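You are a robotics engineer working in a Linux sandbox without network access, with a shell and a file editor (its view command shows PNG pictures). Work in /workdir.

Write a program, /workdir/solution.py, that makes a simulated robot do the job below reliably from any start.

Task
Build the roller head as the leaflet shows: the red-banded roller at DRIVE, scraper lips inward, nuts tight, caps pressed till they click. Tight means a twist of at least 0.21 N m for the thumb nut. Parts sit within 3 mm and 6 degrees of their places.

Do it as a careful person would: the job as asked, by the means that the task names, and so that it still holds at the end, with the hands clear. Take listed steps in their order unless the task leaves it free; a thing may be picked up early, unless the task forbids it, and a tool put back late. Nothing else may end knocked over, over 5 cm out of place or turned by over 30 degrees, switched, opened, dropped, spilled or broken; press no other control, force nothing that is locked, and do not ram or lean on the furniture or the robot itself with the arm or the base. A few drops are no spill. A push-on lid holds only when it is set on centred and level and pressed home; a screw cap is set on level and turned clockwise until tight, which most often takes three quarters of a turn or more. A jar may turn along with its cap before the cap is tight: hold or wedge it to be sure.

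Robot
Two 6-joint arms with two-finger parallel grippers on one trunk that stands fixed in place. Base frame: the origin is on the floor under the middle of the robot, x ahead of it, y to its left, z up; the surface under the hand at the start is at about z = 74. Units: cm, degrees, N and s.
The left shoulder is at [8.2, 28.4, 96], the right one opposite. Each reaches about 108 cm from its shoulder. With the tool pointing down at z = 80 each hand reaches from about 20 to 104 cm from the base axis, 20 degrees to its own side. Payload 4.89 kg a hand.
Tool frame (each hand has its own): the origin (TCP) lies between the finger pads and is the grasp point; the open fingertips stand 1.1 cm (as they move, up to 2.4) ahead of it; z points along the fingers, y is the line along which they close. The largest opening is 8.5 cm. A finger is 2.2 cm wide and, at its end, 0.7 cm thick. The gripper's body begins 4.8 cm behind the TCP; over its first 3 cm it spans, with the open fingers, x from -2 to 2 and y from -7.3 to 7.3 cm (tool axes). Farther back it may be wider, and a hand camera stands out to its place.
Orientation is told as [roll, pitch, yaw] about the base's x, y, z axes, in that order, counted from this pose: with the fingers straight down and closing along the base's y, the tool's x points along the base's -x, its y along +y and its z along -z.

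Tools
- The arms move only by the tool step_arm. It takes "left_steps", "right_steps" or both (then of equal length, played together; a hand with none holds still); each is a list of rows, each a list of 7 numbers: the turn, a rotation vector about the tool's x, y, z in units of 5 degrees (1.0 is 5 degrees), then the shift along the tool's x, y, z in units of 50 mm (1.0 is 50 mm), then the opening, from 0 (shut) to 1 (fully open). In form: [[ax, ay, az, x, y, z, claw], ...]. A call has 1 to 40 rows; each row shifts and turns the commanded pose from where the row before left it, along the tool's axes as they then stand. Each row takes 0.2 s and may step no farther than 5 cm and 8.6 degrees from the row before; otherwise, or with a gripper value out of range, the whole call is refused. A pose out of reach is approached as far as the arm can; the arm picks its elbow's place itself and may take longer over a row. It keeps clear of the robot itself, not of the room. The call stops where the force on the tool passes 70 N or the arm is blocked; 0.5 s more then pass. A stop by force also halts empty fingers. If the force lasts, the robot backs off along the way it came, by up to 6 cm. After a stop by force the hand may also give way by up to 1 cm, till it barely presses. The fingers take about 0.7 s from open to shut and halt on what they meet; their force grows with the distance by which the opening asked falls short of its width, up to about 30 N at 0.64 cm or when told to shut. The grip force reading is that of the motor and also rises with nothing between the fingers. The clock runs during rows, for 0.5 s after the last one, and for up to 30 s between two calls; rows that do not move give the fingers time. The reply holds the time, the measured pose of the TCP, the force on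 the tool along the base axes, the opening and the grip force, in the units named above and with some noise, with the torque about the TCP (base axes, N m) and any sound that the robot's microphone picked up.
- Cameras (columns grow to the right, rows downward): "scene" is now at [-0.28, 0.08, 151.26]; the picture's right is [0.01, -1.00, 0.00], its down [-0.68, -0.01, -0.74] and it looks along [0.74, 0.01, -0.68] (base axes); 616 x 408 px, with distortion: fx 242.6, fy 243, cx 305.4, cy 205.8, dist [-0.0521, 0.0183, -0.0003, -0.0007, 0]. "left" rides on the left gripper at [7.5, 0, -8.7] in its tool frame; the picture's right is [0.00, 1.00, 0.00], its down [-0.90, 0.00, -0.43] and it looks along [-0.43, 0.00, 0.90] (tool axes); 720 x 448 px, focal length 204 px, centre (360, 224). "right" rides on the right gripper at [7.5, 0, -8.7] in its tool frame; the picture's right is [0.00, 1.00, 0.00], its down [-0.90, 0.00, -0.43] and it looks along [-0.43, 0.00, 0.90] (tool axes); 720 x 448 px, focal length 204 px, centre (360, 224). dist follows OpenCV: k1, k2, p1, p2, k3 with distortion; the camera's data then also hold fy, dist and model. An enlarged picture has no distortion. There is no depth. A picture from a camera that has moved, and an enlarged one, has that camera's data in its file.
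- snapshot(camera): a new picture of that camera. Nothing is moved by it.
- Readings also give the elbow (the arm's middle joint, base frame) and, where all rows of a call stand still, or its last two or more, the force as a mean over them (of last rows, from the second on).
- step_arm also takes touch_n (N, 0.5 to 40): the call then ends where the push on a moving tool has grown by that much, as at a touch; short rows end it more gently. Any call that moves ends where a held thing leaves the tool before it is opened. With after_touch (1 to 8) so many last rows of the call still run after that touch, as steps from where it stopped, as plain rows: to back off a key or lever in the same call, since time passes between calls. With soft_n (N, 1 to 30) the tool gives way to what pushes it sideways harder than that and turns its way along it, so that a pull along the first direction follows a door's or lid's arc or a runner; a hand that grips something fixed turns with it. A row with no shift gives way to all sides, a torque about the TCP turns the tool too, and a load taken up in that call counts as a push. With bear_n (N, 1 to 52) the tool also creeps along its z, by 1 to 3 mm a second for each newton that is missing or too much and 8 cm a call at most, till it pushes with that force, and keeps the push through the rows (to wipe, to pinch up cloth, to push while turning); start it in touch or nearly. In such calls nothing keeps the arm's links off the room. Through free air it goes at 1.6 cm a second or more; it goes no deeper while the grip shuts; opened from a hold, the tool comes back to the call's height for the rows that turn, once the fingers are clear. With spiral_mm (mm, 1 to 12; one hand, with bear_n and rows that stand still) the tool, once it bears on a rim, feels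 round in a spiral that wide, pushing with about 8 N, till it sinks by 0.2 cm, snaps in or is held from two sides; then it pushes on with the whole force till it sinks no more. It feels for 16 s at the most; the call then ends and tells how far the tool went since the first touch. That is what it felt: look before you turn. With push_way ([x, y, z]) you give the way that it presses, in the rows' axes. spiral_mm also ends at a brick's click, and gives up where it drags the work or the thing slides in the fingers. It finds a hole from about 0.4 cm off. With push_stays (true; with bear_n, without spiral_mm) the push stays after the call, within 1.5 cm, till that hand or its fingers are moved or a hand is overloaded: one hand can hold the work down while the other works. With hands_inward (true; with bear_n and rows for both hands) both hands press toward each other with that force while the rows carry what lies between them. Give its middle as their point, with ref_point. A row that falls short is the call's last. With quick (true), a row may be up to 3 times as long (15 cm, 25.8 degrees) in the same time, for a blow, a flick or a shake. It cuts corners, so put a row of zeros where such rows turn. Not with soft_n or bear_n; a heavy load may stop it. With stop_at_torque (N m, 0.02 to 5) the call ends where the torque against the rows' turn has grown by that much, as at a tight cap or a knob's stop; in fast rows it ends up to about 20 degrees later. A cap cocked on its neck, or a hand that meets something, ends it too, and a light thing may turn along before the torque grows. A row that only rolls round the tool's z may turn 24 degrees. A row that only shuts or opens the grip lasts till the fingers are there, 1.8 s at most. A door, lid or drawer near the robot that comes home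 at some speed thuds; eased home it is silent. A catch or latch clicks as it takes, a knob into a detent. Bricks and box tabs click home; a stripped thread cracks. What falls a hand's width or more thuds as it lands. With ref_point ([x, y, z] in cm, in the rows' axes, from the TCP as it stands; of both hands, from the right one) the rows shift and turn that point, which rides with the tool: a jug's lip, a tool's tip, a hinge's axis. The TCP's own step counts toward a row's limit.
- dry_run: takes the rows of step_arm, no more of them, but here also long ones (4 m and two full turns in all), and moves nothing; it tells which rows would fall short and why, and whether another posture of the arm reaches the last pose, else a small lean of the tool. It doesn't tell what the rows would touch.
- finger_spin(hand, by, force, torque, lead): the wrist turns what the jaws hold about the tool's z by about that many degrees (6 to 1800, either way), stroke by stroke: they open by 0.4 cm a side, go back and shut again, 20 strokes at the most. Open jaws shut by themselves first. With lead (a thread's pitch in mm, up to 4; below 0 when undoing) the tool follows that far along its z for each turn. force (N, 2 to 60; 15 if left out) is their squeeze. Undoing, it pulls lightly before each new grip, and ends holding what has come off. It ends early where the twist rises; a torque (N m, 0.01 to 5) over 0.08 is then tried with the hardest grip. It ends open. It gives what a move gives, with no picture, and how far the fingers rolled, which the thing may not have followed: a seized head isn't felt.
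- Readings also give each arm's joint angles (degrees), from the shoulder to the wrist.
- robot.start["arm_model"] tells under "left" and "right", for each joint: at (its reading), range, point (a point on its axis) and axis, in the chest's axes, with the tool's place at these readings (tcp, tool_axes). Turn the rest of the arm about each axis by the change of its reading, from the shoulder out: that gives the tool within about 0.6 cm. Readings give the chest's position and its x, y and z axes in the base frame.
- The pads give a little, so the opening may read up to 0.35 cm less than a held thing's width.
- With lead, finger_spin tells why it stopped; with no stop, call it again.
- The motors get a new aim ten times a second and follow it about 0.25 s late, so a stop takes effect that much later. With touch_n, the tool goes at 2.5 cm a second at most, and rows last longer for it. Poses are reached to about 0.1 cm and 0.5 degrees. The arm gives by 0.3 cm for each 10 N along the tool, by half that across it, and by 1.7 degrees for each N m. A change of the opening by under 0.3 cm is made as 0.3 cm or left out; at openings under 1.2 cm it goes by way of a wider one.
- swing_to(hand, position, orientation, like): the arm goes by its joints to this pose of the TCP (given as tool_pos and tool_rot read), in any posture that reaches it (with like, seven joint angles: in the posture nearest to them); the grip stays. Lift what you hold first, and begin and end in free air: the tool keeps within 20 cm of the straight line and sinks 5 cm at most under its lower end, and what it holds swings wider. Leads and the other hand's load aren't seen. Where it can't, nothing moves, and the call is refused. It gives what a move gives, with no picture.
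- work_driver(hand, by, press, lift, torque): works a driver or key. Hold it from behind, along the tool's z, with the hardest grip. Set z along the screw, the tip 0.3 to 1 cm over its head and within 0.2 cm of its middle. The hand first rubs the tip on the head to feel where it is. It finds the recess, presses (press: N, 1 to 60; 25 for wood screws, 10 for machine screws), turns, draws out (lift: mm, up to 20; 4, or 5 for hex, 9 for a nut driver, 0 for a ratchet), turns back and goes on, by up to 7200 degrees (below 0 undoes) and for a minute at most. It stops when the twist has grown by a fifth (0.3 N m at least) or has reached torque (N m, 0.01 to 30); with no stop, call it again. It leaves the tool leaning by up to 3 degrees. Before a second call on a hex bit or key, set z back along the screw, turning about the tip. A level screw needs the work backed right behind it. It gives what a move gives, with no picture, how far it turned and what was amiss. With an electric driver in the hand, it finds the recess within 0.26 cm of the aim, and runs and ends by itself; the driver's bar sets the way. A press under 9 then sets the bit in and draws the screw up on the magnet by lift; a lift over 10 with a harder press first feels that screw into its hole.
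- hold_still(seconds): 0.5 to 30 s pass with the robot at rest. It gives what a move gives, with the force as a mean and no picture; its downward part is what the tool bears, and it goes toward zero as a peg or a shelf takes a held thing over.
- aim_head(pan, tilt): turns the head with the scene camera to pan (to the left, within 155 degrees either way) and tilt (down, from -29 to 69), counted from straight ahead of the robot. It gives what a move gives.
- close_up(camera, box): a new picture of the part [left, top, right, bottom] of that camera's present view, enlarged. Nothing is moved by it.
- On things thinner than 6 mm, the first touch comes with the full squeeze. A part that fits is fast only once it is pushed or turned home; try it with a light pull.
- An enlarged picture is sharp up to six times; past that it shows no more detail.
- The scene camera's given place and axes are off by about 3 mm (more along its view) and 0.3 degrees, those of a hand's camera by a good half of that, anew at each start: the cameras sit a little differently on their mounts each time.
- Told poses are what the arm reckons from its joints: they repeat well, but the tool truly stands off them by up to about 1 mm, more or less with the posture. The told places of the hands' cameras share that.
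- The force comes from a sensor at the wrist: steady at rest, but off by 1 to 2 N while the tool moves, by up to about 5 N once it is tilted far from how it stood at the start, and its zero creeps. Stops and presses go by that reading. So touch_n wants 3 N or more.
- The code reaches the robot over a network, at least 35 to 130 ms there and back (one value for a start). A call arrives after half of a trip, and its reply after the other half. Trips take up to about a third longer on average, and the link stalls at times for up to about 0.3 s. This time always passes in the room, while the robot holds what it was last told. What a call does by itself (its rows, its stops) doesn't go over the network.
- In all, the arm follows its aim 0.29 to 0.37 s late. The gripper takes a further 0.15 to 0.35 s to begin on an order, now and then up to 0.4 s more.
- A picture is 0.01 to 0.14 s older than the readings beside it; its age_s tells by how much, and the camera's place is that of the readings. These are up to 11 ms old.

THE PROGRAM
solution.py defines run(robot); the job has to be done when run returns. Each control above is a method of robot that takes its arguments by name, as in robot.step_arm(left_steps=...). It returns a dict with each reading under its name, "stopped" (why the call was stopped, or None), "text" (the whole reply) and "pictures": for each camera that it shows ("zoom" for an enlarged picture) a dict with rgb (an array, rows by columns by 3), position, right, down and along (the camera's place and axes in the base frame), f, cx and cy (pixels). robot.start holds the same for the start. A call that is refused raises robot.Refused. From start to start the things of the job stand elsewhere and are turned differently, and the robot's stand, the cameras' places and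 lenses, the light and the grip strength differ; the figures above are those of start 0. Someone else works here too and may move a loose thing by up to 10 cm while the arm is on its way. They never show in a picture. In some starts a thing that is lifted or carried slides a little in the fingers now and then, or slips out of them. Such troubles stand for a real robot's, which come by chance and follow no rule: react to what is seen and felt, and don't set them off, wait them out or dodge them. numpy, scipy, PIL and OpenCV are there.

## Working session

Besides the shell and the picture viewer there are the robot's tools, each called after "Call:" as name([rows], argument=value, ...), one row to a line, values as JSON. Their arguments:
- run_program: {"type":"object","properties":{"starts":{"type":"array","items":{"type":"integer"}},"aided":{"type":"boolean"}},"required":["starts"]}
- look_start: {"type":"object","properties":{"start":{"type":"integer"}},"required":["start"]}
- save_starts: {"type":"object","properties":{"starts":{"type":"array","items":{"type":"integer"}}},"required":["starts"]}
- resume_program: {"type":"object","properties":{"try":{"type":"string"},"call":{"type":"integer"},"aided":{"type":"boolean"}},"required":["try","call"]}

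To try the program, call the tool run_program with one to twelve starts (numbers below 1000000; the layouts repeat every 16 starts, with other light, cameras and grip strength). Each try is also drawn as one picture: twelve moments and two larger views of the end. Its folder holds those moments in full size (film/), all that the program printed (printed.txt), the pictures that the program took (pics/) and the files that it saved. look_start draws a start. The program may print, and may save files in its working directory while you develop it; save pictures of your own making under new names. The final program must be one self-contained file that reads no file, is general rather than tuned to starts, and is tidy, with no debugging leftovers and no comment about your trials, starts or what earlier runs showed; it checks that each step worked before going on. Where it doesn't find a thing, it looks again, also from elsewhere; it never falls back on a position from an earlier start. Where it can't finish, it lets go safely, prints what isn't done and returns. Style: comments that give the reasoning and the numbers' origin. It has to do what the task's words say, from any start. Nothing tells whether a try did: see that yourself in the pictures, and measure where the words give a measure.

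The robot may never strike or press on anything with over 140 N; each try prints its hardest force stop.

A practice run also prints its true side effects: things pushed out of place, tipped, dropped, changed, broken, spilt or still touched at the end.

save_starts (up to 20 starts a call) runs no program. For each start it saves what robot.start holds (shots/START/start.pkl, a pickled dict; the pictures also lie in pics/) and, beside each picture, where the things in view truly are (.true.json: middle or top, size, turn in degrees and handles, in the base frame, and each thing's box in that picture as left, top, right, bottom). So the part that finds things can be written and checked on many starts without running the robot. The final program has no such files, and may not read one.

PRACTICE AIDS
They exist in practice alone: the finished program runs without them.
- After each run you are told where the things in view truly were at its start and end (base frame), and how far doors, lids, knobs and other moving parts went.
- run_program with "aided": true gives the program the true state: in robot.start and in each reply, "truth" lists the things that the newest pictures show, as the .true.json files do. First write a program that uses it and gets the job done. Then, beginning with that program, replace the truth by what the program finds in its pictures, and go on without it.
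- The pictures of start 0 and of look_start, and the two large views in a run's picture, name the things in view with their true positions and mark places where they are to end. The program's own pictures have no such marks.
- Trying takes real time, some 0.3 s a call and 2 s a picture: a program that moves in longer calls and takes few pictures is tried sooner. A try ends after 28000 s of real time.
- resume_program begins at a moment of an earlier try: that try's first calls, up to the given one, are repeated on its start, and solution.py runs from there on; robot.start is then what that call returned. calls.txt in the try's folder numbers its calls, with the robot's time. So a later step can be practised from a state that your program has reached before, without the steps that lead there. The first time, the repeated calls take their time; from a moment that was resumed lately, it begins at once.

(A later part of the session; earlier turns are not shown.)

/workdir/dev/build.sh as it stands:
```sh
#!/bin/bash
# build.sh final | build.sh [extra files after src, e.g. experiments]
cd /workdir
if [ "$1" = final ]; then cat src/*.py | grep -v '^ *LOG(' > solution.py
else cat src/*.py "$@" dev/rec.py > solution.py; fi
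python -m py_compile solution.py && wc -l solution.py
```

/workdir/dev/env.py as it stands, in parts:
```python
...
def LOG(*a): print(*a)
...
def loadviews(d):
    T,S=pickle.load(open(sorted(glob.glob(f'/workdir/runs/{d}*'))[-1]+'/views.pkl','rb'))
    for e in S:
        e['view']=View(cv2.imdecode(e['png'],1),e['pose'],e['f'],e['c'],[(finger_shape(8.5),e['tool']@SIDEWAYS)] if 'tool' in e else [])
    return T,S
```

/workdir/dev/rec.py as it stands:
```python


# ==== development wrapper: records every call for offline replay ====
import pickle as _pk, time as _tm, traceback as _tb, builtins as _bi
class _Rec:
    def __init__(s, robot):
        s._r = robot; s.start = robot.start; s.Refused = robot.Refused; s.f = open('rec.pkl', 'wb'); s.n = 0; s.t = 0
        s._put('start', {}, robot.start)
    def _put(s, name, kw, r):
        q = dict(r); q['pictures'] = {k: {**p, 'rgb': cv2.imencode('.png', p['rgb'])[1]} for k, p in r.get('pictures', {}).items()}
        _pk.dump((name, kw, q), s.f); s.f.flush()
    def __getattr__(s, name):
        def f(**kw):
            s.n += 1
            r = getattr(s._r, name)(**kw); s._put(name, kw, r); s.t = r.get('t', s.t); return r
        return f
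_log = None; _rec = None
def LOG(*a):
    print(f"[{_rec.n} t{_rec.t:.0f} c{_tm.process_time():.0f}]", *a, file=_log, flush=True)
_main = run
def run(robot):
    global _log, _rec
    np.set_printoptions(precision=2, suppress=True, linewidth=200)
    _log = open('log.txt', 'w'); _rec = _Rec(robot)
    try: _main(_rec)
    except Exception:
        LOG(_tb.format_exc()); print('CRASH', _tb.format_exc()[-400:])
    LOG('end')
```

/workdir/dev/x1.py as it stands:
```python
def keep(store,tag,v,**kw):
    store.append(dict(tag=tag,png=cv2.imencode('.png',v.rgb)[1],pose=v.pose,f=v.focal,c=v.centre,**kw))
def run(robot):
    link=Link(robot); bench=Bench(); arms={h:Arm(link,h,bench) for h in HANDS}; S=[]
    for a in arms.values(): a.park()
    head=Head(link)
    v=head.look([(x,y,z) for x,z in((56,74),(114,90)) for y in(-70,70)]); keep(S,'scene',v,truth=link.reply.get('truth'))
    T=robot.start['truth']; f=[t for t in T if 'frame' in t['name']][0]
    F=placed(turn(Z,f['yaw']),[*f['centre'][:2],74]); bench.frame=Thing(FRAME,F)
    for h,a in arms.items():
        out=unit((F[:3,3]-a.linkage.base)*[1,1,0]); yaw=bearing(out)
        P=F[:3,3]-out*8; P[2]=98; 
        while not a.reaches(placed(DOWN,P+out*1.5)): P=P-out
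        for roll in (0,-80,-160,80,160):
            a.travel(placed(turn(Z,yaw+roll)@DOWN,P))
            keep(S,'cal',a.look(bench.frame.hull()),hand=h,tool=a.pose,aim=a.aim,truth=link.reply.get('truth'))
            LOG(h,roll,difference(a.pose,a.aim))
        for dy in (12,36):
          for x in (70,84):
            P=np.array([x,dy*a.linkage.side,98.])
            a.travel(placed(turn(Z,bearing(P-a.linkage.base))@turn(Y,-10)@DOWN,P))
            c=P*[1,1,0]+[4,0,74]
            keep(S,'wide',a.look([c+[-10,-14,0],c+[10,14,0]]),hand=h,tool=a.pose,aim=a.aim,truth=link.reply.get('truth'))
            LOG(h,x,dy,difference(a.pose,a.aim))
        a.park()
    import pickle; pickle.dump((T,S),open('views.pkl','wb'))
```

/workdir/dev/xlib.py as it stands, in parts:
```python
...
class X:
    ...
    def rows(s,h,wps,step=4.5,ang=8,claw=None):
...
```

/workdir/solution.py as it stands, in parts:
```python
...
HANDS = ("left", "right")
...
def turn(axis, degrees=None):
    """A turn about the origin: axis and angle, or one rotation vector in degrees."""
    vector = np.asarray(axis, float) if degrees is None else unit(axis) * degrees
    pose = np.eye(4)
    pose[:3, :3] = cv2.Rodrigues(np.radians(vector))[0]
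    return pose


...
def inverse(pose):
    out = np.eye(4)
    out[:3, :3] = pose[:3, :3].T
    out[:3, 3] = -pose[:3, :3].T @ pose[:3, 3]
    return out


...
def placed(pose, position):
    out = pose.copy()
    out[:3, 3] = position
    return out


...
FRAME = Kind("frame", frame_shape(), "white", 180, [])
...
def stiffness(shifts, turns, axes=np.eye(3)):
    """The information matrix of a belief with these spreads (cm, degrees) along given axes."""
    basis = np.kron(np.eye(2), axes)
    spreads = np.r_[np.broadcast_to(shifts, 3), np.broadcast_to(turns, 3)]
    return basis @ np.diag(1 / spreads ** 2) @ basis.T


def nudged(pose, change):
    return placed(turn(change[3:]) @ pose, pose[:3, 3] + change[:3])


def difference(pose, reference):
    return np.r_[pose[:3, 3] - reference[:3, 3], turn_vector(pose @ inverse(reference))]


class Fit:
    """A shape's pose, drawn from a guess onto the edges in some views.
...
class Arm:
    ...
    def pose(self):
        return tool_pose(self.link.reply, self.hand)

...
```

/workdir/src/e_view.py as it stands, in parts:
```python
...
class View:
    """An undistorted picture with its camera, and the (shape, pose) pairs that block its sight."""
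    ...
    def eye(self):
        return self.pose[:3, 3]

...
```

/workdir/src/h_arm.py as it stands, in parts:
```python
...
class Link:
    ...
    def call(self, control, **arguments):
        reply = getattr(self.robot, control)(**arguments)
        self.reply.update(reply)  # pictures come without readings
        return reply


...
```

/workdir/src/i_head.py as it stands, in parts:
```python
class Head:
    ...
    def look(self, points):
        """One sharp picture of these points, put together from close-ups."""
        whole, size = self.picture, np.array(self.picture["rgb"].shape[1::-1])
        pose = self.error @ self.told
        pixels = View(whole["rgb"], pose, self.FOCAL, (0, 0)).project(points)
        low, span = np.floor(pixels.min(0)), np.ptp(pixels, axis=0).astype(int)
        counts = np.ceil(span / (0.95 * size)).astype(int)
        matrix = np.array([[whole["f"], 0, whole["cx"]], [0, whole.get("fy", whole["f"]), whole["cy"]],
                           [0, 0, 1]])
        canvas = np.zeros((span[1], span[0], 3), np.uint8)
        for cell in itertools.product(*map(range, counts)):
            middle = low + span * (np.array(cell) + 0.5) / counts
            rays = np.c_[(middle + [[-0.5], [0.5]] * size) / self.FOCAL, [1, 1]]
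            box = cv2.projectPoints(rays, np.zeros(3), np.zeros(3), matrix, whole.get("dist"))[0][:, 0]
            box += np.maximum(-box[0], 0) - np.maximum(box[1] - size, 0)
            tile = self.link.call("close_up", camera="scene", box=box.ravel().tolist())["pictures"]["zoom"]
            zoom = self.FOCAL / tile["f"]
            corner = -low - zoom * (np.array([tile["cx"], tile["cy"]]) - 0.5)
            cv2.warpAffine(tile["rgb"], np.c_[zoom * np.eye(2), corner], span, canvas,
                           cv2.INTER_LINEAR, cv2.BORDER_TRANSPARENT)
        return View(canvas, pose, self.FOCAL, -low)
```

View /workdir/dev/b.png

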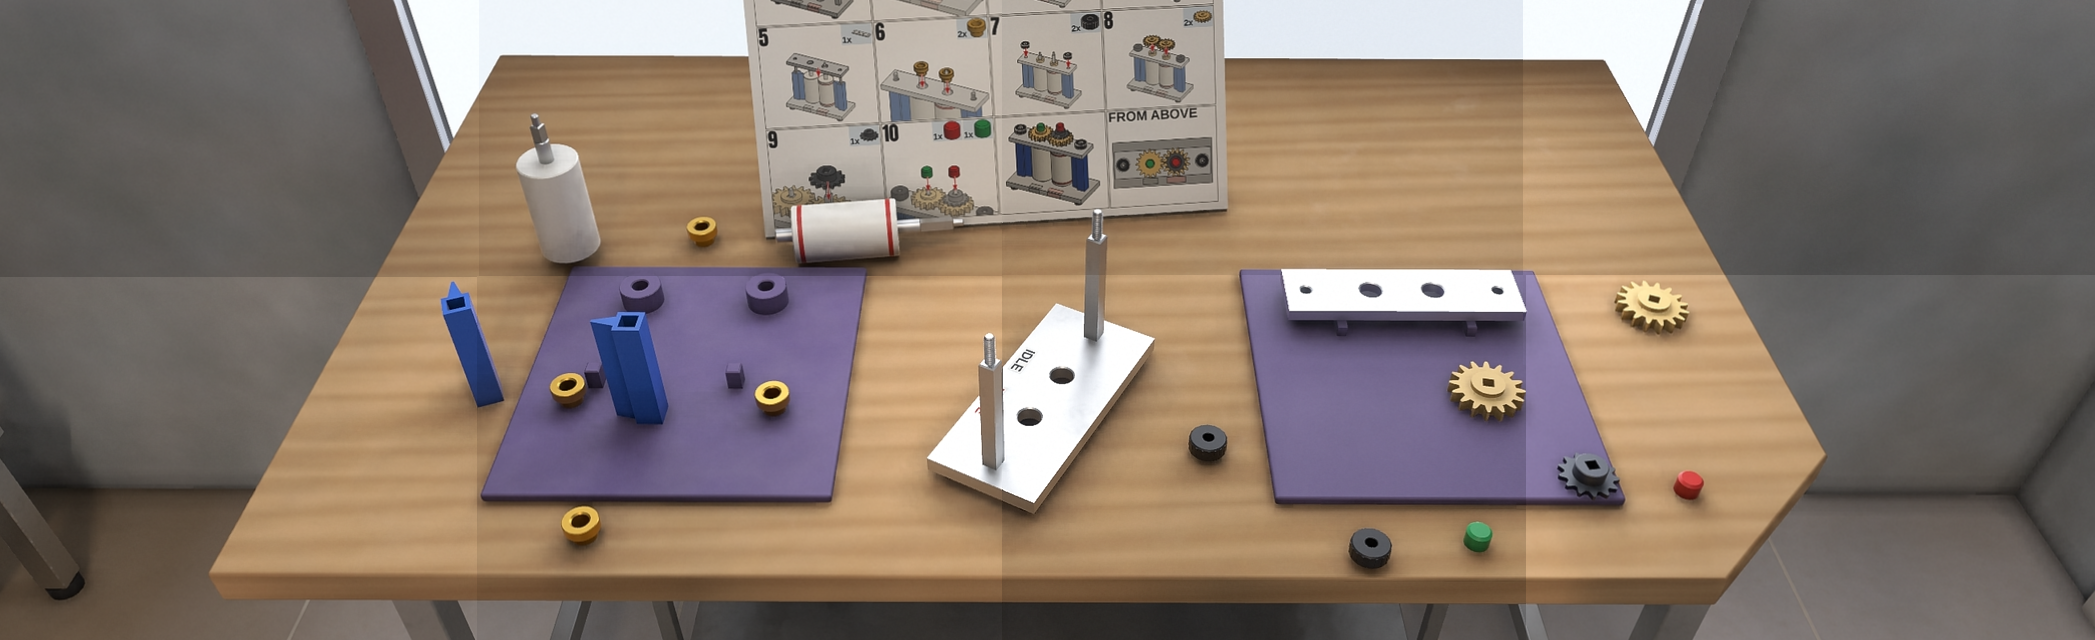

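View /workdir/dev/a.png

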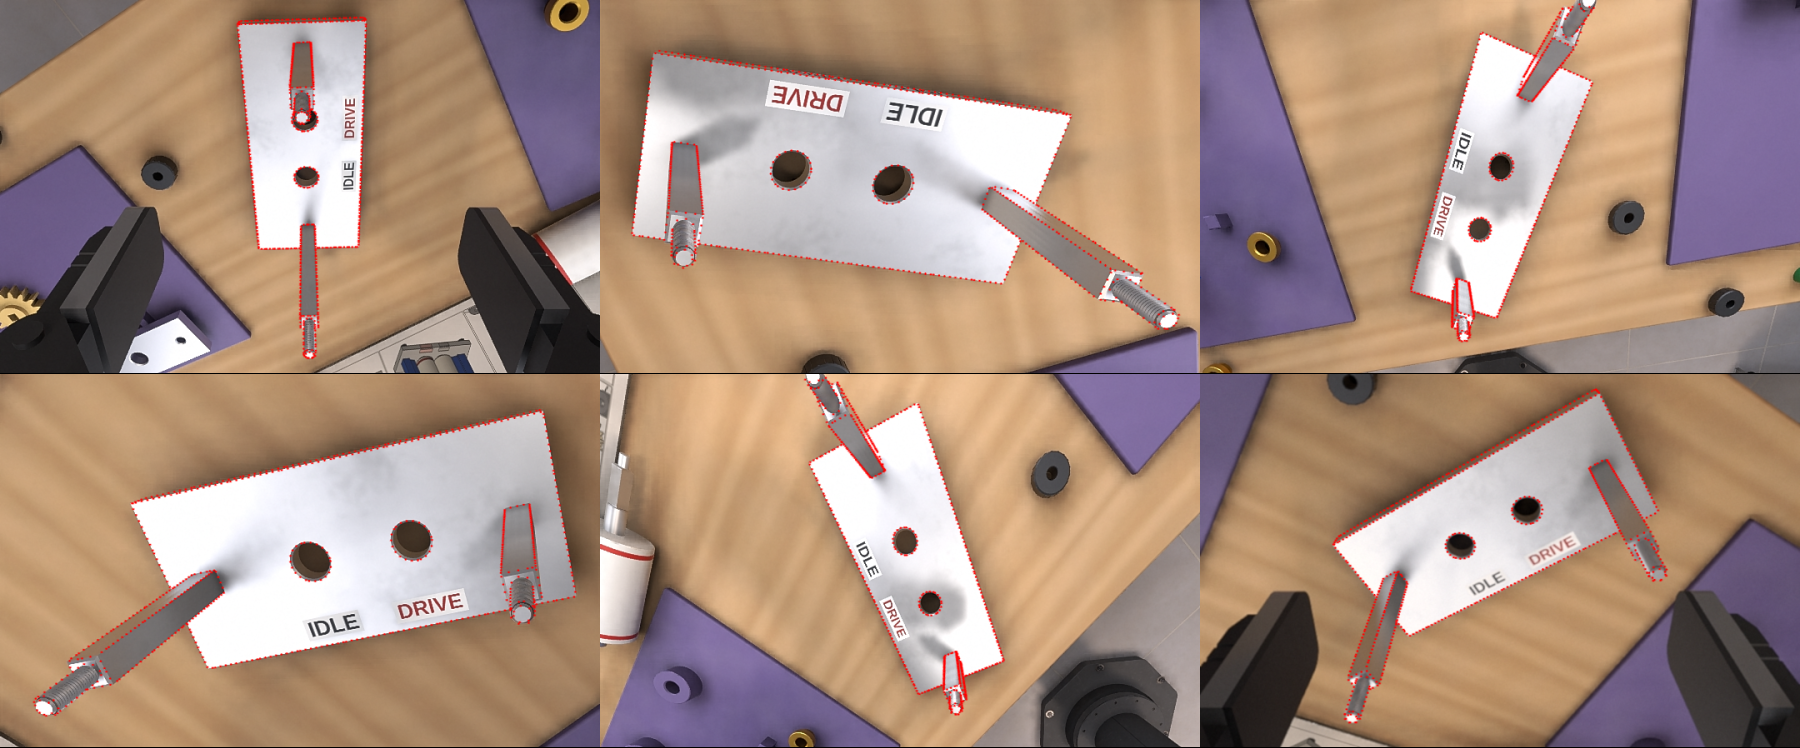

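```bash
cd /workdir && python - <<'E'
s=open('src/i_head.py').read()
a=s.index("        canvas = np.zeros"); 
s=s[:a]+'''        canvas, cover = np.zeros((*span[::-1], 3), np.float32), np.zeros(span[::-1], np.float32)
        gains = []
        for cell in itertools.product(*map(range, counts)):
            middle = low + span * (np.array(cell) + 0.5) / counts
            rays = np.c_[(middle + [[-0.5], [0.5]] * size) / self.FOCAL, [1, 1]]
            box = cv2.projectPoints(rays, np.zeros(3), np.zeros(3), matrix, whole.get("dist"))[0][:, 0]
            box += np.maximum(-box[0], 0) - np.maximum(box[1] - size, 0)
            tile = self.link.call("close_up", camera="scene", box=box.ravel().tolist())["pictures"]["zoom"]
            zoom = self.FOCAL / tile["f"]
            warp = np.c_[zoom * np.eye(2), -low - zoom * (np.array([tile["cx"], tile["cy"]]) - 0.5)]
            rgb = cv2.warpAffine(tile["rgb"].astype(np.float32), warp, span, borderMode=cv2.BORDER_REPLICATE)
            weight = cv2.warpAffine(np.outer(*map(np.hanning, tile["rgb"].shape[:2])).astype(np.float32), warp, span)
            # Each close-up has its own exposure: match it to what it overlaps.
            both = (weight > 1e-4) & (cover > 1e-4) & (rgb[..., 1] > 50) & (rgb[..., 1] < 210)
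            gains.append(np.median(canvas[both][:, 1] / cover[both] / rgb[both][:, 1]) if both.any() else 1)
            canvas += rgb * (gains[-1] * weight)[..., None]
            cover += weight
        return View(canvas / np.maximum(cover, 1e-12)[..., None] / np.mean(gains), pose, self.FOCAL, -low)


'''
s=s.replace("counts = np.ceil(span / (0.95 * size)).astype(int)","counts = np.ceil(span / (0.9 * size)).astype(int)")
open('src/i_head.py','w').write(s)
s=open('dev/x1.py').read()
s=s.replace("cv2.imencode('.png',v.rgb)","cv2.imencode('.png',np.uint8(np.clip(v.rgb,0,255)))").replace("((56,74),(114,90)) for y in(-70,70)","((54,74),(112,92)) for y in(-68,68)")
s=s.replace("(0,-80,-160,80,160)","(-150,-50,50,150)")
open('dev/x1.py','w').write(s)
E
dev/build.sh dev/x1.py; df -h /workdir | tail -1
```

```text
1081 solution.py
/dev/vda        252G  1.6G   80G   2% /
```

Call:
run_program(starts=[17,19,21,22,23,27,28,29,30,31], aided=true)

```text
start 17: the program ran to its end; ended at 71 s after 46 calls; force stops 0; side effects: none; picture: runs/009_start17/film.png
truly, at the start (base frame, cm): roller head frame middle [77.1, -2.5, 81.3], turned -168.0 degrees; bronze bush middle [68.7, 46.4, 74.9], turned 46.0 degrees; bronze bush middle [88.2, 44.3, 74.9], turned 21.0 degrees; bronze bush middle [83.8, 18.6, 75.7], turned -75.0 degrees; idle roller middle [92.6, 45.1, 76.7], turned -14.0 degrees; roller scraper middle [78.6, 34.9, 79.6], turned 79.0 degrees; nylon gear middle [102.5, -34.0, 74.7], turned 97.0 degrees; drive roller middle [98.7, 27.7, 82.2], turned 30.0 degrees; roller scraper middle [80.0, 22.6, 79.6], turned -92.0 degrees; nylon gear middle [78.7, -30.0, 75.5], turned -90.0 degrees; bearing plate middle [88.7, -29.5, 76.3], turned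 -90.0 degrees; chain sprocket middle [64.4, -39.7, 74.7], turned -51.0 degrees; thumb nut middle [75.1, -12.7, 74.8], turned 138.0 degrees; green shaft cap middle [71.9, -29.3, 75.5], turned -45.0 degrees; thumb nut middle [65.8, -28.3, 74.8], turned 56.0 degrees; red shaft cap middle [76.6, -37.3, 75.5], turned -103.0 degrees
truly, at the end (base frame, cm): roller head frame middle [77.1, -2.5, 81.3], turned -168.0 degrees; bronze bush middle [68.7, 46.4, 74.9], turned 46.0 degrees; bronze bush middle [88.2, 44.3, 74.9], turned 21.0 degrees; bronze bush middle [85.1, 49.7, 74.9], turned -127.0 degrees; bronze bush middle [83.8, 18.6, 75.7], turned -75.0 degrees; idle roller middle [92.6, 45.1, 76.7], turned -14.0 degrees; roller scraper middle [78.6, 34.9, 79.6], turned 79.0 degrees; nylon gear middle [102.5, -34.0, 74.7], turned 97.0 degrees; drive roller middle [98.7, 27.7, 82.2], turned 30.0 degrees; roller scraper middle [80.0, 22.6, 79.6], turned -92.0 degrees; nylon gear middle [78.7, -30.0, 75.5], turned -90.0 degrees; bearing plate middle [88.7, -29.5, 76.3], turned -90.0 degrees; chain sprocket middle [64.4, -39.7, 74.7], turned -51.0 degrees; thumb nut middle [75.1, -12.7, 74.8], turned 138.0 degrees; green shaft cap middle [71.9, -29.3, 75.5], turned -45.0 degrees; thumb nut middle [65.8, -28.3, 74.8], turned 56.0 degrees

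start 19: the program ran to its end; ended at 73 s after 46 calls; force stops 0; side effects: none; picture: runs/009_start19/film.png
truly, at the start (base frame, cm): roller head frame middle [80.7, -12.8, 81.3], turned -176.0 degrees; bronze bush middle [64.3, -1.0, 74.9], turned 52.0 degrees; bronze bush middle [76.2, 5.5, 75.7], turned -68.0 degrees; bronze bush middle [73.1, 18.9, 75.7], turned 120.0 degrees; bronze bush middle [80.3, 32.2, 74.9], turned 101.0 degrees; idle roller middle [97.4, 16.9, 81.5], turned 180.0 degrees; roller scraper middle [85.4, 28.5, 79.6], turned -78.0 degrees; nylon gear middle [92.5, -24.2, 75.1], turned 115.0 degrees; drive roller middle [93.0, -7.0, 76.5], turned -166.0 degrees; roller scraper middle [84.5, 13.1, 79.6], turned 113.0 degrees; nylon gear middle [81.0, -40.9, 75.5], turned -75.0 degrees; bearing plate middle [88.7, -39.5, 76.3], turned -90.0 degrees; chain sprocket middle [83.9, -55.3, 74.7], turned 160.0 degrees; thumb nut middle [65.3, -21.4, 74.8], turned 174.0 degrees; green shaft cap middle [73.5, -41.1, 75.5], turned 18.0 degrees; thumb nut middle [64.5, -32.2, 74.8], turned -66.0 degrees
truly, at the end (base frame, cm): roller head frame middle [80.7, -12.8, 81.3], turned -176.0 degrees; bronze bush middle [64.3, -1.0, 74.9], turned 52.0 degrees; bronze bush middle [76.2, 5.5, 75.7], turned -68.0 degrees; bronze bush middle [73.1, 18.9, 75.7], turned 120.0 degrees; bronze bush middle [80.3, 32.2, 74.9], turned 101.0 degrees; idle roller middle [97.4, 16.9, 81.5], turned 180.0 degrees; roller scraper middle [85.4, 28.5, 79.6], turned -78.0 degrees; nylon gear middle [92.5, -24.2, 75.1], turned 115.0 degrees; drive roller middle [93.0, -7.0, 76.5], turned -166.0 degrees; roller scraper middle [84.5, 13.1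, 79.6], turned 113.0 degrees; nylon gear middle [81.0, -40.9, 75.5], turned -75.0 degrees; bearing plate middle [88.7, -39.5, 76.3], turned -90.0 degrees; chain sprocket middle [83.9, -55.3, 74.7], turned 160.0 degrees; thumb nut middle [65.3, -21.4, 74.8], turned 174.0 degrees; green shaft cap middle [73.5, -41.1, 75.5], turned 18.0 degrees; thumb nut middle [64.5, -32.2, 74.8], turned -66.0 degrees

start 21: the program ran to its end; ended at 73 s after 46 calls; force stops 0; side effects: none; picture: runs/009_start21/film.png
truly, at the start (base frame, cm): roller head frame middle [79.0, 8.8, 81.3], turned 73.0 degrees; bronze bush middle [70.7, 56.6, 74.9], turned -60.0 degrees; bronze bush middle [92.6, 14.0, 74.9], turned -142.0 degrees; bronze bush middle [67.4, 19.2, 74.9], turned 8.0 degrees; idle roller middle [92.8, 47.5, 82.3], turned -90.0 degrees; roller scraper middle [83.0, 47.4, 79.6], turned -84.0 degrees; nylon gear middle [92.6, -0.9, 74.7], turned -80.0 degrees; drive roller middle [101.4, 38.9, 76.5], turned -65.0 degrees; roller scraper middle [76.5, 43.1, 79.6], turned 23.0 degrees; nylon gear middle [80.9, -22.1, 75.5], turned -92.0 degrees; bearing plate middle [90.9, -22.0, 76.3], turned -92.0 degrees; chain sprocket middle [82.6, -32.3, 75.5], turned 104.0 degrees; thumb nut middle [65.0, -7.3, 74.8], turned -170.0 degrees; green shaft cap middle [74.4, -22.4, 75.5], turned 0.0 degrees; thumb nut middle [70.2, -18.7, 75.6], turned 162.0 degrees; red shaft cap middle [75.0, -33.2, 75.5], turned 169.0 degrees
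truly, at the end (base frame, cm): roller head frame middle [79.0, 8.8, 81.3], turned 73.0 degrees; bronze bush middle [70.7, 56.6, 74.9], turned -60.0 degrees; bronze bush middle [92.6, 14.0, 74.9], turned -142.0 degrees; bronze bush middle [67.4, 19.2, 74.9], turned 8.0 degrees; idle roller middle [92.8, 47.5, 82.3], turned -90.0 degrees; roller scraper middle [83.0, 47.4, 79.6], turned -84.0 degrees; nylon gear middle [92.6, -0.9, 74.7], turned -80.0 degrees; drive roller middle [101.4, 38.9, 76.5], turned -65.0 degrees; roller scraper middle [76.5, 43.1, 79.6], turned 23.0 degrees; nylon gear middle [80.9, -22.1, 75.5], turned -92.0 degrees; bearing plate middle [90.9, -22.0, 76.3], turned -92.0 degrees; chain sprocket middle [82.6, -32.3, 75.5], turned 104.0 degrees; thumb nut middle [65.0, -7.3, 74.8], turned -170.0 degrees; green shaft cap middle [74.4, -22.4, 75.5], turned 0.0 degrees; thumb nut middle [70.2, -18.7, 75.6], turned 162.0 degrees; red shaft cap middle [75.0, -33.2, 75.5], turned 169.0 degrees

start 22: the program ran to its end; ended at 75 s after 46 calls; force stops 0; side effects: none; picture: runs/009_start22/film.png
truly, at the start (base frame, cm): roller head frame middle [90.1, -8.2, 81.3], turned -59.0 degrees; bronze bush middle [98.0, 38.4, 74.9], turned 14.0 degrees; bronze bush middle [110.3, 30.4, 74.9], turned -48.0 degrees; bronze bush middle [69.1, 12.1, 74.9], turned 22.0 degrees; bronze bush middle [70.5, 19.9, 74.9], turned 93.0 degrees; idle roller middle [94.2, 29.0, 82.5], turned -90.0 degrees; roller scraper middle [82.6, 36.4, 79.6], turned 59.0 degrees; nylon gear middle [74.9, 2.9, 74.7], turned -130.0 degrees; drive roller middle [103.6, 25.8, 82.2], turned -93.0 degrees; roller scraper middle [84.2, 18.6, 79.6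], turned -90.0 degrees; nylon gear middle [84.7, -31.5, 75.5], turned 33.0 degrees; bearing plate middle [93.7, -34.5, 76.3], turned -90.0 degrees; chain sprocket middle [86.7, -49.7, 74.7], turned 90.0 degrees; thumb nut middle [74.7, -8.7, 74.8], turned 98.0 degrees; green shaft cap middle [76.3, -37.2, 75.5], turned -169.0 degrees; thumb nut middle [76.9, -28.1, 75.6], turned -48.0 degrees
truly, at the end (base frame, cm): roller head frame middle [90.1, -8.2, 81.3], turned -59.0 degrees; bronze bush middle [98.0, 38.4, 74.9], turned 14.0 degrees; bronze bush middle [110.3, 30.4, 74.9], turned -48.0 degrees; bronze bush middle [69.1, 12.1, 74.9], turned 22.0 degrees; bronze bush middle [70.5, 19.9, 74.9], turned 93.0 degrees; idle roller middle [94.2, 29.0, 82.5], turned -90.0 degrees; roller scraper middle [82.6, 36.4, 79.6], turned 59.0 degrees; nylon gear middle [74.9, 2.9, 74.7], turned -130.0 degrees; drive roller middle [103.6, 25.8, 82.2], turned -93.0 degrees; roller scraper middle [84.2, 18.6, 79.6], turned -90.0 degrees; nylon gear middle [84.7, -31.5, 75.5], turned 33.0 degrees; bearing plate middle [93.7, -34.5, 76.3], turned -90.0 degrees; chain sprocket middle [86.7, -49.7, 74.7], turned 90.0 degrees; thumb nut middle [74.7, -8.7, 74.8], turned 98.0 degrees; green shaft cap middle [76.3, -37.2, 75.5], turned -169.0 degrees; thumb nut middle [76.9, -28.1, 75.6], turned -48.0 degrees

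start 23: the program ran to its end; ended at 73 s after 46 calls; force stops 0; side effects: none; picture: runs/009_start23/film.png
truly, at the start (base frame, cm): roller head frame middle [81.7, -3.8, 81.3], turned -89.0 degrees; bronze bush middle [64.2, 13.2, 74.9], turned 39.0 degrees; bronze bush middle [96.0, 3.4, 74.9], turned 83.0 degrees; bronze bush middle [66.4, 35.9, 74.9], turned -36.0 degrees; bronze bush middle [65.3, 24.1, 74.9], turned 87.0 degrees; idle roller middle [106.9, 39.3, 76.5], turned -58.0 degrees; roller scraper middle [86.3, 34.7, 79.6], turned 83.0 degrees; nylon gear middle [69.7, 0.9, 74.7], turned 116.0 degrees; drive roller middle [101.7, 30.1, 76.5], turned 20.0 degrees; roller scraper middle [78.7, 27.7, 79.6], turned -143.0 degrees; nylon gear middle [79.1, -37.7, 75.5], turned -88.0 degrees; bearing plate middle [89.1, -36.9, 76.3], turned -88.0 degrees; chain sprocket middle [71.1, -51.3, 75.3], turned -26.0 degrees; thumb nut middle [68.5, -10.1, 74.8], turned -179.0 degrees; green shaft cap middle [62.0, -31.1, 74.7], turned 75.0 degrees; thumb nut middle [70.5, -34.7, 75.6], turned -88.0 degrees
truly, at the end (base frame, cm): roller head frame middle [81.7, -3.8, 81.3], turned -89.0 degrees; bronze bush middle [64.2, 13.2, 74.9], turned 39.0 degrees; bronze bush middle [96.0, 3.4, 74.9], turned 83.0 degrees; bronze bush middle [66.4, 35.9, 74.9], turned -36.0 degrees; bronze bush middle [65.3, 24.1, 74.9], turned 87.0 degrees; idle roller middle [106.9, 39.3, 76.5], turned -58.0 degrees; roller scraper middle [86.3, 34.7, 79.6], turned 83.0 degrees; nylon gear middle [69.7, 0.9, 74.7], turned 116.0 degrees; drive roller middle [101.7, 30.1, 76.5], turned 20.0 degrees; roller scraper middle [78.7, 27.7, 79.6], turned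 -143.0 degrees; nylon gear middle [79.1, -37.7, 75.5], turned -88.0 degrees; bearing plate middle [89.1, -36.9, 76.3], turned -88.0 degrees; chain sprocket middle [71.1, -51.3, 75.3], turned -26.0 degrees; thumb nut middle [68.5, -10.1, 74.8], turned -179.0 degrees; green shaft cap middle [62.0, -31.1, 74.7], turned 75.0 degrees; thumb nut middle [70.5, -34.7, 75.6], turned -88.0 degrees

start 27: the program ran to its end; ended at 73 s after 46 calls; force stops 0; side effects: none; picture: runs/009_start27/film.png
truly, at the start (base frame, cm): roller head frame middle [84.3, 1.1, 81.3], turned -8.0 degrees; bronze bush middle [73.6, 43.2, 75.7], turned 38.0 degrees; bronze bush middle [88.7, 13.3, 74.9], turned -110.0 degrees; bronze bush middle [88.7, 33.0, 75.7], turned -130.0 degrees; bronze bush middle [98.8, 29.8, 74.9], turned 118.0 degrees; idle roller middle [98.9, 39.0, 81.5], turned 43.0 degrees; roller scraper middle [80.7, 43.7, 79.6], turned -134.0 degrees; nylon gear middle [76.1, -40.0, 75.1], turned 82.0 degrees; drive roller middle [83.7, 15.4, 76.7], turned 134.0 degrees; roller scraper middle [79.2, 28.6, 79.6], turned -90.0 degrees; nylon gear middle [79.8, -28.8, 75.5], turned 60.0 degrees; bearing plate middle [88.7, -24.5, 76.3], turned -90.0 degrees; chain sprocket middle [68.6, -4.9, 74.7], turned 147.0 degrees; thumb nut middle [80.4, -10.1, 74.8], turned -121.0 degrees; green shaft cap middle [68.2, -25.6, 75.5], turned -124.0 degrees; thumb nut middle [63.0, -13.3, 74.8], turned -92.0 degrees
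truly, at the end (base frame, cm): roller head frame middle [84.3, 1.1, 81.3], turned -8.0 degrees; bronze bush middle [73.6, 43.2, 75.7], turned 38.0 degrees; bronze bush middle [88.7, 13.3, 74.9], turned -110.0 degrees; bronze bush middle [88.7, 33.0, 75.7], turned -130.0 degrees; bronze bush middle [98.8, 29.8, 74.9], turned 118.0 degrees; idle roller middle [98.9, 39.0, 81.5], turned 43.0 degrees; roller scraper middle [80.7, 43.7, 79.6], turned -134.0 degrees; nylon gear middle [76.1, -40.0, 75.1], turned 82.0 degrees; drive roller middle [83.7, 15.4, 76.7], turned 134.0 degrees; roller scraper middle [79.2, 28.6, 79.6], turned -90.0 degrees; nylon gear middle [79.8, -28.8, 75.5], turned 60.0 degrees; bearing plate middle [88.7, -24.5, 76.3], turned -90.0 degrees; chain sprocket middle [68.6, -4.9, 74.7], turned 147.0 degrees; thumb nut middle [80.4, -10.1, 74.8], turned -121.0 degrees; green shaft cap middle [68.2, -25.6, 75.5], turned -124.0 degrees; thumb nut middle [63.0, -13.3, 74.8], turned -92.0 degrees

start 28: the program ran to its end; ended at 73 s after 46 calls; force stops 0; side effects: none; picture: runs/009_start28/film.png
truly, at the start (base frame, cm): roller head frame middle [84.5, 7.9, 81.3], turned -158.0 degrees; bronze bush middle [72.7, 21.0, 74.9], turned -154.0 degrees; bronze bush middle [96.2, 56.1, 74.9], turned -113.0 degrees; bronze bush middle [69.7, 28.8, 74.9], turned 69.0 degrees; bronze bush middle [78.6, 57.8, 74.9], turned 67.0 degrees; idle roller middle [101.5, 43.8, 81.5], turned 81.0 degrees; roller scraper middle [90.3, 56.4, 75.9], turned -13.0 degrees; nylon gear middle [101.4, -22.7, 75.1], turned -96.0 degrees; drive roller middle [94.8, 28.6, 83.0], turned -26.0 degrees; roller scraper middle [87.7, 39.8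, 79.6], turned -4.0 degrees; nylon gear middle [81.4, -22.8, 75.5], turned 115.0 degrees; bearing plate middle [93.7, -19.5, 76.3], turned -90.0 degrees; chain sprocket middle [83.7, -12.5, 75.5], turned 34.0 degrees; thumb nut middle [69.7, -1.1, 74.8], turned 49.0 degrees; green shaft cap middle [70.4, -24.4, 74.7], turned -46.0 degrees; thumb nut middle [71.4, -19.8, 75.1], turned 161.0 degrees
truly, at the end (base frame, cm): roller head frame middle [84.5, 7.9, 81.3], turned -158.0 degrees; bronze bush middle [72.7, 21.0, 74.9], turned -154.0 degrees; bronze bush middle [96.2, 56.1, 74.9], turned -113.0 degrees; bronze bush middle [69.7, 28.8, 74.9], turned 69.0 degrees; bronze bush middle [78.6, 57.8, 74.9], turned 67.0 degrees; idle roller middle [101.5, 43.8, 81.5], turned 81.0 degrees; roller scraper middle [90.3, 56.4, 75.9], turned -13.0 degrees; nylon gear middle [101.4, -22.7, 75.1], turned -96.0 degrees; drive roller middle [94.8, 28.6, 83.0], turned -26.0 degrees; roller scraper middle [87.7, 39.8, 79.6], turned -4.0 degrees; nylon gear middle [81.4, -22.8, 75.5], turned 115.0 degrees; bearing plate middle [93.7, -19.5, 76.3], turned -90.0 degrees; chain sprocket middle [83.7, -12.5, 75.5], turned 34.0 degrees; thumb nut middle [69.7, -1.1, 74.8], turned 49.0 degrees; green shaft cap middle [70.4, -24.4, 74.7], turned -46.0 degrees; thumb nut middle [71.4, -19.8, 75.1], turned 161.0 degrees

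start 29: the program ran to its end; ended at 75 s after 46 calls; force stops 0; side effects: none; picture: runs/009_start29/film.png
truly, at the start (base frame, cm): roller head frame middle [86.9, 9.6, 81.3], turned 12.0 degrees; bronze bush middle [95.4, 51.0, 75.7], turned 38.0 degrees; bronze bush middle [80.7, 20.3, 74.9], turned -9.0 degrees; bronze bush middle [84.7, 51.0, 75.7], turned 7.0 degrees; bronze bush middle [105.1, 11.4, 74.9], turned -174.0 degrees; idle roller middle [94.7, 30.4, 77.3], turned 17.0 degrees; roller scraper middle [76.6, 42.7, 79.6], turned 178.0 degrees; nylon gear middle [80.0, -12.5, 75.3], turned 30.0 degrees; drive roller middle [79.8, 28.1, 77.3], turned 106.0 degrees; roller scraper middle [85.6, 38.6, 79.6], turned 24.0 degrees; nylon gear middle [94.1, -23.1, 75.5], turned 76.0 degrees; bearing plate middle [102.0, -22.3, 76.3], turned -91.0 degrees; chain sprocket middle [76.1, -24.3, 74.7], turned -83.0 degrees; thumb nut middle [76.6, -2.4, 74.8], turned -108.0 degrees; green shaft cap middle [85.6, -25.8, 75.5], turned 166.0 degrees; thumb nut middle [82.0, -19.7, 75.6], turned 19.0 degrees
truly, at the end (base frame, cm): roller head frame middle [86.9, 9.6, 81.3], turned 12.0 degrees; bronze bush middle [95.4, 51.0, 75.7], turned 38.0 degrees; bronze bush middle [80.7, 20.3, 74.9], turned -9.0 degrees; bronze bush middle [84.7, 51.0, 75.7], turned 7.0 degrees; idle roller middle [94.7, 30.4, 77.3], turned 17.0 degrees; roller scraper middle [76.6, 42.7, 79.6], turned 178.0 degrees; nylon gear middle [80.0, -12.5, 75.3], turned 30.0 degrees; drive roller middle [79.8, 28.1, 77.3], turned 106.0 degrees; roller scraper middle [85.6, 38.6, 79.6], turned 24.0 degrees; nylon gear middle [94.1, -23.1, 75.5], turned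 76.0 degrees; bearing plate middle [102.0, -22.3, 76.3], turned -91.0 degrees; chain sprocket middle [76.1, -24.3, 74.7], turned -83.0 degrees; thumb nut middle [76.6, -2.4, 74.8], turned -108.0 degrees; green shaft cap middle [85.6, -25.8, 75.5], turned 166.0 degrees; thumb nut middle [82.0, -19.7, 75.6], turned 19.0 degrees; red shaft cap middle [90.2, -29.6, 75.5], turned 118.0 degrees

start 30: the program ran to its end; ended at 73 s after 46 calls; force stops 0; side effects: none; picture: runs/009_start30/film.png
truly, at the start (base frame, cm): roller head frame middle [81.6, -0.6, 81.3], turned -178.0 degrees; bronze bush middle [90.7, 37.3, 74.9], turned -160.0 degrees; bronze bush middle [81.6, 37.8, 74.9], turned -76.0 degrees; bronze bush middle [77.2, -13.5, 74.9], turned -155.0 degrees; bronze bush middle [96.2, -9.6, 74.9], turned 62.0 degrees; idle roller middle [102.6, 28.3, 81.5], turned -75.0 degrees; roller scraper middle [81.1, 30.3, 79.6], turned -103.0 degrees; nylon gear middle [79.0, -55.0, 74.7], turned -127.0 degrees; drive roller middle [89.3, 11.7, 83.0], turned 109.0 degrees; roller scraper middle [85.4, 18.9, 79.6], turned -81.0 degrees; nylon gear middle [83.7, -35.0, 75.5], turned -90.0 degrees; bearing plate middle [93.7, -34.5, 76.3], turned -90.0 degrees; chain sprocket middle [91.5, -17.2, 74.7], turned 159.0 degrees; thumb nut middle [68.7, -9.1, 74.8], turned -118.0 degrees; green shaft cap middle [70.9, -38.0, 74.9], turned 55.0 degrees; thumb nut middle [68.0, -33.8, 74.8], turned 66.0 degrees
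truly, at the end (base frame, cm): roller head frame middle [81.6, -0.6, 81.3], turned -178.0 degrees; bronze bush middle [90.7, 37.3, 74.9], turned -160.0 degrees; bronze bush middle [81.6, 37.8, 74.9], turned -76.0 degrees; bronze bush middle [77.2, -13.5, 74.9], turned -155.0 degrees; bronze bush middle [96.2, -9.6, 74.9], turned 62.0 degrees; idle roller middle [102.6, 28.3, 81.5], turned -75.0 degrees; roller scraper middle [81.1, 30.3, 79.6], turned -103.0 degrees; nylon gear middle [79.0, -55.0, 74.7], turned -127.0 degrees; drive roller middle [89.3, 11.7, 83.0], turned 109.0 degrees; roller scraper middle [85.4, 18.9, 79.6], turned -81.0 degrees; nylon gear middle [83.7, -35.0, 75.5], turned -90.0 degrees; bearing plate middle [93.7, -34.5, 76.3], turned -90.0 degrees; chain sprocket middle [91.5, -17.2, 74.7], turned 159.0 degrees; thumb nut middle [68.7, -9.1, 74.8], turned -118.0 degrees; green shaft cap middle [70.9, -38.0, 74.9], turned 55.0 degrees; thumb nut middle [68.0, -33.8, 74.8], turned 66.0 degrees

start 31: the program ran to its end; ended at 77 s after 46 calls; force stops 0; side effects: none; picture: runs/009_start31/film.png
truly, at the start (base frame, cm): roller head frame middle [87.6, -2.0, 81.3], turned -93.0 degrees; bronze bush middle [75.5, 44.8, 74.9], turned 49.0 degrees; bronze bush middle [96.8, -5.4, 74.9], turned 136.0 degrees; bronze bush middle [97.5, 2.4, 74.9], turned 10.0 degrees; bronze bush middle [86.5, 46.3, 74.9], turned -92.0 degrees; idle roller middle [94.6, 47.8, 76.5], turned -179.0 degrees; roller scraper middle [79.8, 35.0, 79.6], turned -3.0 degrees; nylon gear middle [74.4, 4.8, 74.7], turned -116.0 degrees; drive roller middle [85.9, 16.1, 83.0], turned -156.0 degrees; roller scraper middle [79.7, 19.1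, 79.6], turned -94.0 degrees; nylon gear middle [86.0, -39.5, 75.5], turned -84.0 degrees; bearing plate middle [95.9, -38.0, 76.3], turned -84.0 degrees; chain sprocket middle [70.5, -7.2, 74.7], turned 154.0 degrees; thumb nut middle [76.4, -19.2, 74.8], turned -32.0 degrees; green shaft cap middle [75.2, -40.3, 75.5], turned 76.0 degrees; thumb nut middle [68.7, -25.2, 74.8], turned 141.0 degrees
truly, at the end (base frame, cm): roller head frame middle [87.6, -2.0, 81.3], turned -93.0 degrees; bronze bush middle [75.5, 44.8, 74.9], turned 49.0 degrees; bronze bush middle [96.8, -5.4, 74.9], turned 136.0 degrees; bronze bush middle [97.5, 2.4, 74.9], turned 10.0 degrees; bronze bush middle [86.5, 46.3, 74.9], turned -92.0 degrees; idle roller middle [94.6, 47.8, 76.5], turned -179.0 degrees; roller scraper middle [79.8, 35.0, 79.6], turned -3.0 degrees; nylon gear middle [74.4, 4.8, 74.7], turned -116.0 degrees; drive roller middle [85.9, 16.1, 83.0], turned -156.0 degrees; roller scraper middle [79.7, 19.1, 79.6], turned -94.0 degrees; nylon gear middle [86.0, -39.5, 75.5], turned -84.0 degrees; bearing plate middle [95.9, -38.0, 76.3], turned -84.0 degrees; chain sprocket middle [70.5, -7.2, 74.7], turned 154.0 degrees; thumb nut middle [76.4, -19.2, 74.8], turned -32.0 degrees; green shaft cap middle [75.2, -40.3, 75.5], turned 76.0 degrees; thumb nut middle [68.7, -25.2, 74.8], turned 141.0 degrees
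```

```bash
cd /workdir
cat > /tmp/t.py <<'E'
exec(open('dev/env.py').read())
def calibrate(views,tools,frame):
    fits=[Fit(FRAME.shape,frame,[v],.5,stiffness(.6,2)) for v in views]
    noise=np.linalg.inv(stiffness(.012,.04))
    H=np.zeros((12,12)); b=np.zeros(12); H[:6,:6]=stiffness(.2,.2); H[6:,6:]=stiffness([9,9,.08],[.05,.05,20]); rows=[]
    for f,v in zip(fits,views):
        J=np.c_[np.array([difference(v.pose@nudged(np.eye(4),d*.01)@inverse(v.pose)@f.pose,f.pose)*100 for d in np.eye(6)]).T,-np.eye(6)]
        W=np.linalg.inv(np.linalg.inv(f.information)+noise); r=difference(f.pose,frame); H+=J.T@W@J; b-=J.T@W@r; rows.append((J,r))
    x=np.linalg.solve(H,b)
    return x,np.array([J@x+r for J,r in rows]),np.sqrt(np.diag(np.linalg.inv(H))),[f.score for f in fits]
for d in sorted(glob.glob('runs/009*')):
    T,S=loadviews(d[5:]); f=[t for t in T if 'frame' in t['name']][0]; F=placed(turn(Z,f['yaw']),[*f['centre'][:2],74])
    for h in HANDS:
        E=[e for e in S if e['tag']=='cal' and e['hand']==h]
        x,res,sd,sc=calibrate([e['view'] for e in E],None,F)
        print(d[-2:],h[0],'lens',x[:6],'frame',x[6:],'res',np.abs(res).max(0),round(min(sc),2))
print(sd)
E
python /tmp/t.py
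```

```text
17 l lens [ 0.01 -0.01 -0.16 -0.07 -0.07 -0.02] frame [-0.01 -0.05 -0.02 -0.01 -0.01 -0.22] res [0.04 0.02 0.02 0.05 0.11 0.04] 0.75
17 r lens [ 0.13  0.08  0.14 -0.01 -0.08 -0.06] frame [ 0.05 -0.05  0.02  0.01 -0.03 -0.51] res [0.06 0.03 0.04 0.05 0.21 0.08] 0.82
19 l lens [ 0.06 -0.08  0.19  0.07 -0.08 -0.05] frame [-0.07  0.04  0.03  0.01  0.01 -0.32] res [0.03 0.02 0.03 0.05 0.08 0.01] 0.7
19 r lens [ 0.06 -0.05  0.09 -0.03  0.07  0.02] frame [ 0.01  0.04  0.02  0.02 -0.03 -0.37] res [0.04 0.02 0.03 0.06 0.15 0.07] 0.75
21 l lens [ 0.01 -0.14  0.09  0.12  0.04  0.02] frame [-0.   -0.04  0.02 -0.05 -0.05  0.24] res [0.01 0.02 0.02 0.1  0.07 0.07] 0.78
21 r lens [ 0.27 -0.1  -0.04  0.   -0.12 -0.1 ] frame [-0.03  0.03 -0.   -0.   -0.02  0.27] res [0.03 0.02 0.04 0.11 0.1  0.02] 0.75
22 l lens [0.09 0.06 0.23 0.2  0.05 0.01] frame [-0.02 -0.06  0.03 -0.02 -0.04 -0.25] res [0.03 0.04 0.1  0.27 0.15 0.05] 0.78
22 r lens [ 0.12 -0.06 -0.04  0.02 -0.07 -0.05] frame [-0.02  0.03  0.    0.01 -0.04 -0.2 ] res [0.01 0.02 0.03 0.03 0.07 0.08] 0.82
23 l lens [-0.16 -0.06  0.16  0.02  0.02  0.03] frame [-0.01 -0.03  0.03 -0.01 -0.04  0.  ] res [0.02 0.02 0.04 0.04 0.11 0.05] 0.76
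23 r lens [-0.19  0.06  0.13 -0.03 -0.09 -0.02] frame [-0.07  0.08  0.01 -0.01 -0.01  0.01] res [0.02 0.02 0.05 0.08 0.12 0.06] 0.73
27 l lens [ 0.22  0.05  0.03  0.02 -0.04 -0.06] frame [ 0.13  0.02  0.   -0.13 -0.1   0.58] res [0.04 0.03 0.06 0.15 0.23 0.03] 0.78
27 r lens [-0.05 -0.05  0.16  0.16 -0.03 -0.01] frame [ 0.03  0.03  0.03  0.04 -0.05  0.24] res [0.04 0.01 0.04 0.05 0.17 0.05] 0.75
28 l lens [-0.08 -0.21  0.1   0.01  0.06  0.04] frame [ 0.05 -0.05  0.03  0.   -0.08  0.25] res [0.01 0.01 0.02 0.02 0.1  0.05] 0.82
28 r lens [0.1  0.11 0.09 0.04 0.05 0.01] frame [-0.03  0.02  0.01  0.08 -0.01  0.3 ] res [0.02 0.03 0.03 0.25 0.08 0.06] 0.67
29 l lens [-0.02 -0.02  0.17  0.23  0.02  0.01] frame [-0.    0.01  0.03  0.02 -0.04 -0.28] res [0.01 0.02 0.02 0.1  0.08 0.03] 0.72
29 r lens [ 0.05 -0.04 -0.15  0.14 -0.03 -0.03] frame [ 0.07  0.01 -0.02 -0.04 -0.08 -0.19] res [0.01 0.   0.05 0.06 0.11 0.05] 0.77
30 l lens [-0.09  0.08  0.17  0.09  0.13  0.08] frame [ 0.    0.    0.02 -0.02 -0.02 -0.41] res [0.04 0.02 0.02 0.05 0.12 0.07] 0.8
30 r lens [ 0.01 -0.04 -0.2  -0.13 -0.13 -0.07] frame [ 0.03  0.02 -0.02 -0.   -0.03 -0.09] res [0.03 0.01 0.02 0.05 0.13 0.05] 0.76
31 l lens [-0.02 -0.11 -0.13  0.22  0.08  0.04] frame [ 0.01  0.   -0.01  0.01 -0.02  0.52] res [0.04 0.02 0.04 0.05 0.19 0.05] 0.7
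31 r lens [-0.21 -0.24  0.21  0.09 -0.03  0.02] frame [ 0.02 -0.05  0.05 -0.01 -0.05  0.3 ] res [0.03 0.01 0.04 0.07 0.11 0.08] 0.71
[0.03 0.04 0.07 0.04 0.09 0.18 0.01 0.03 0.07 0.03 0.03 0.2 ]
```

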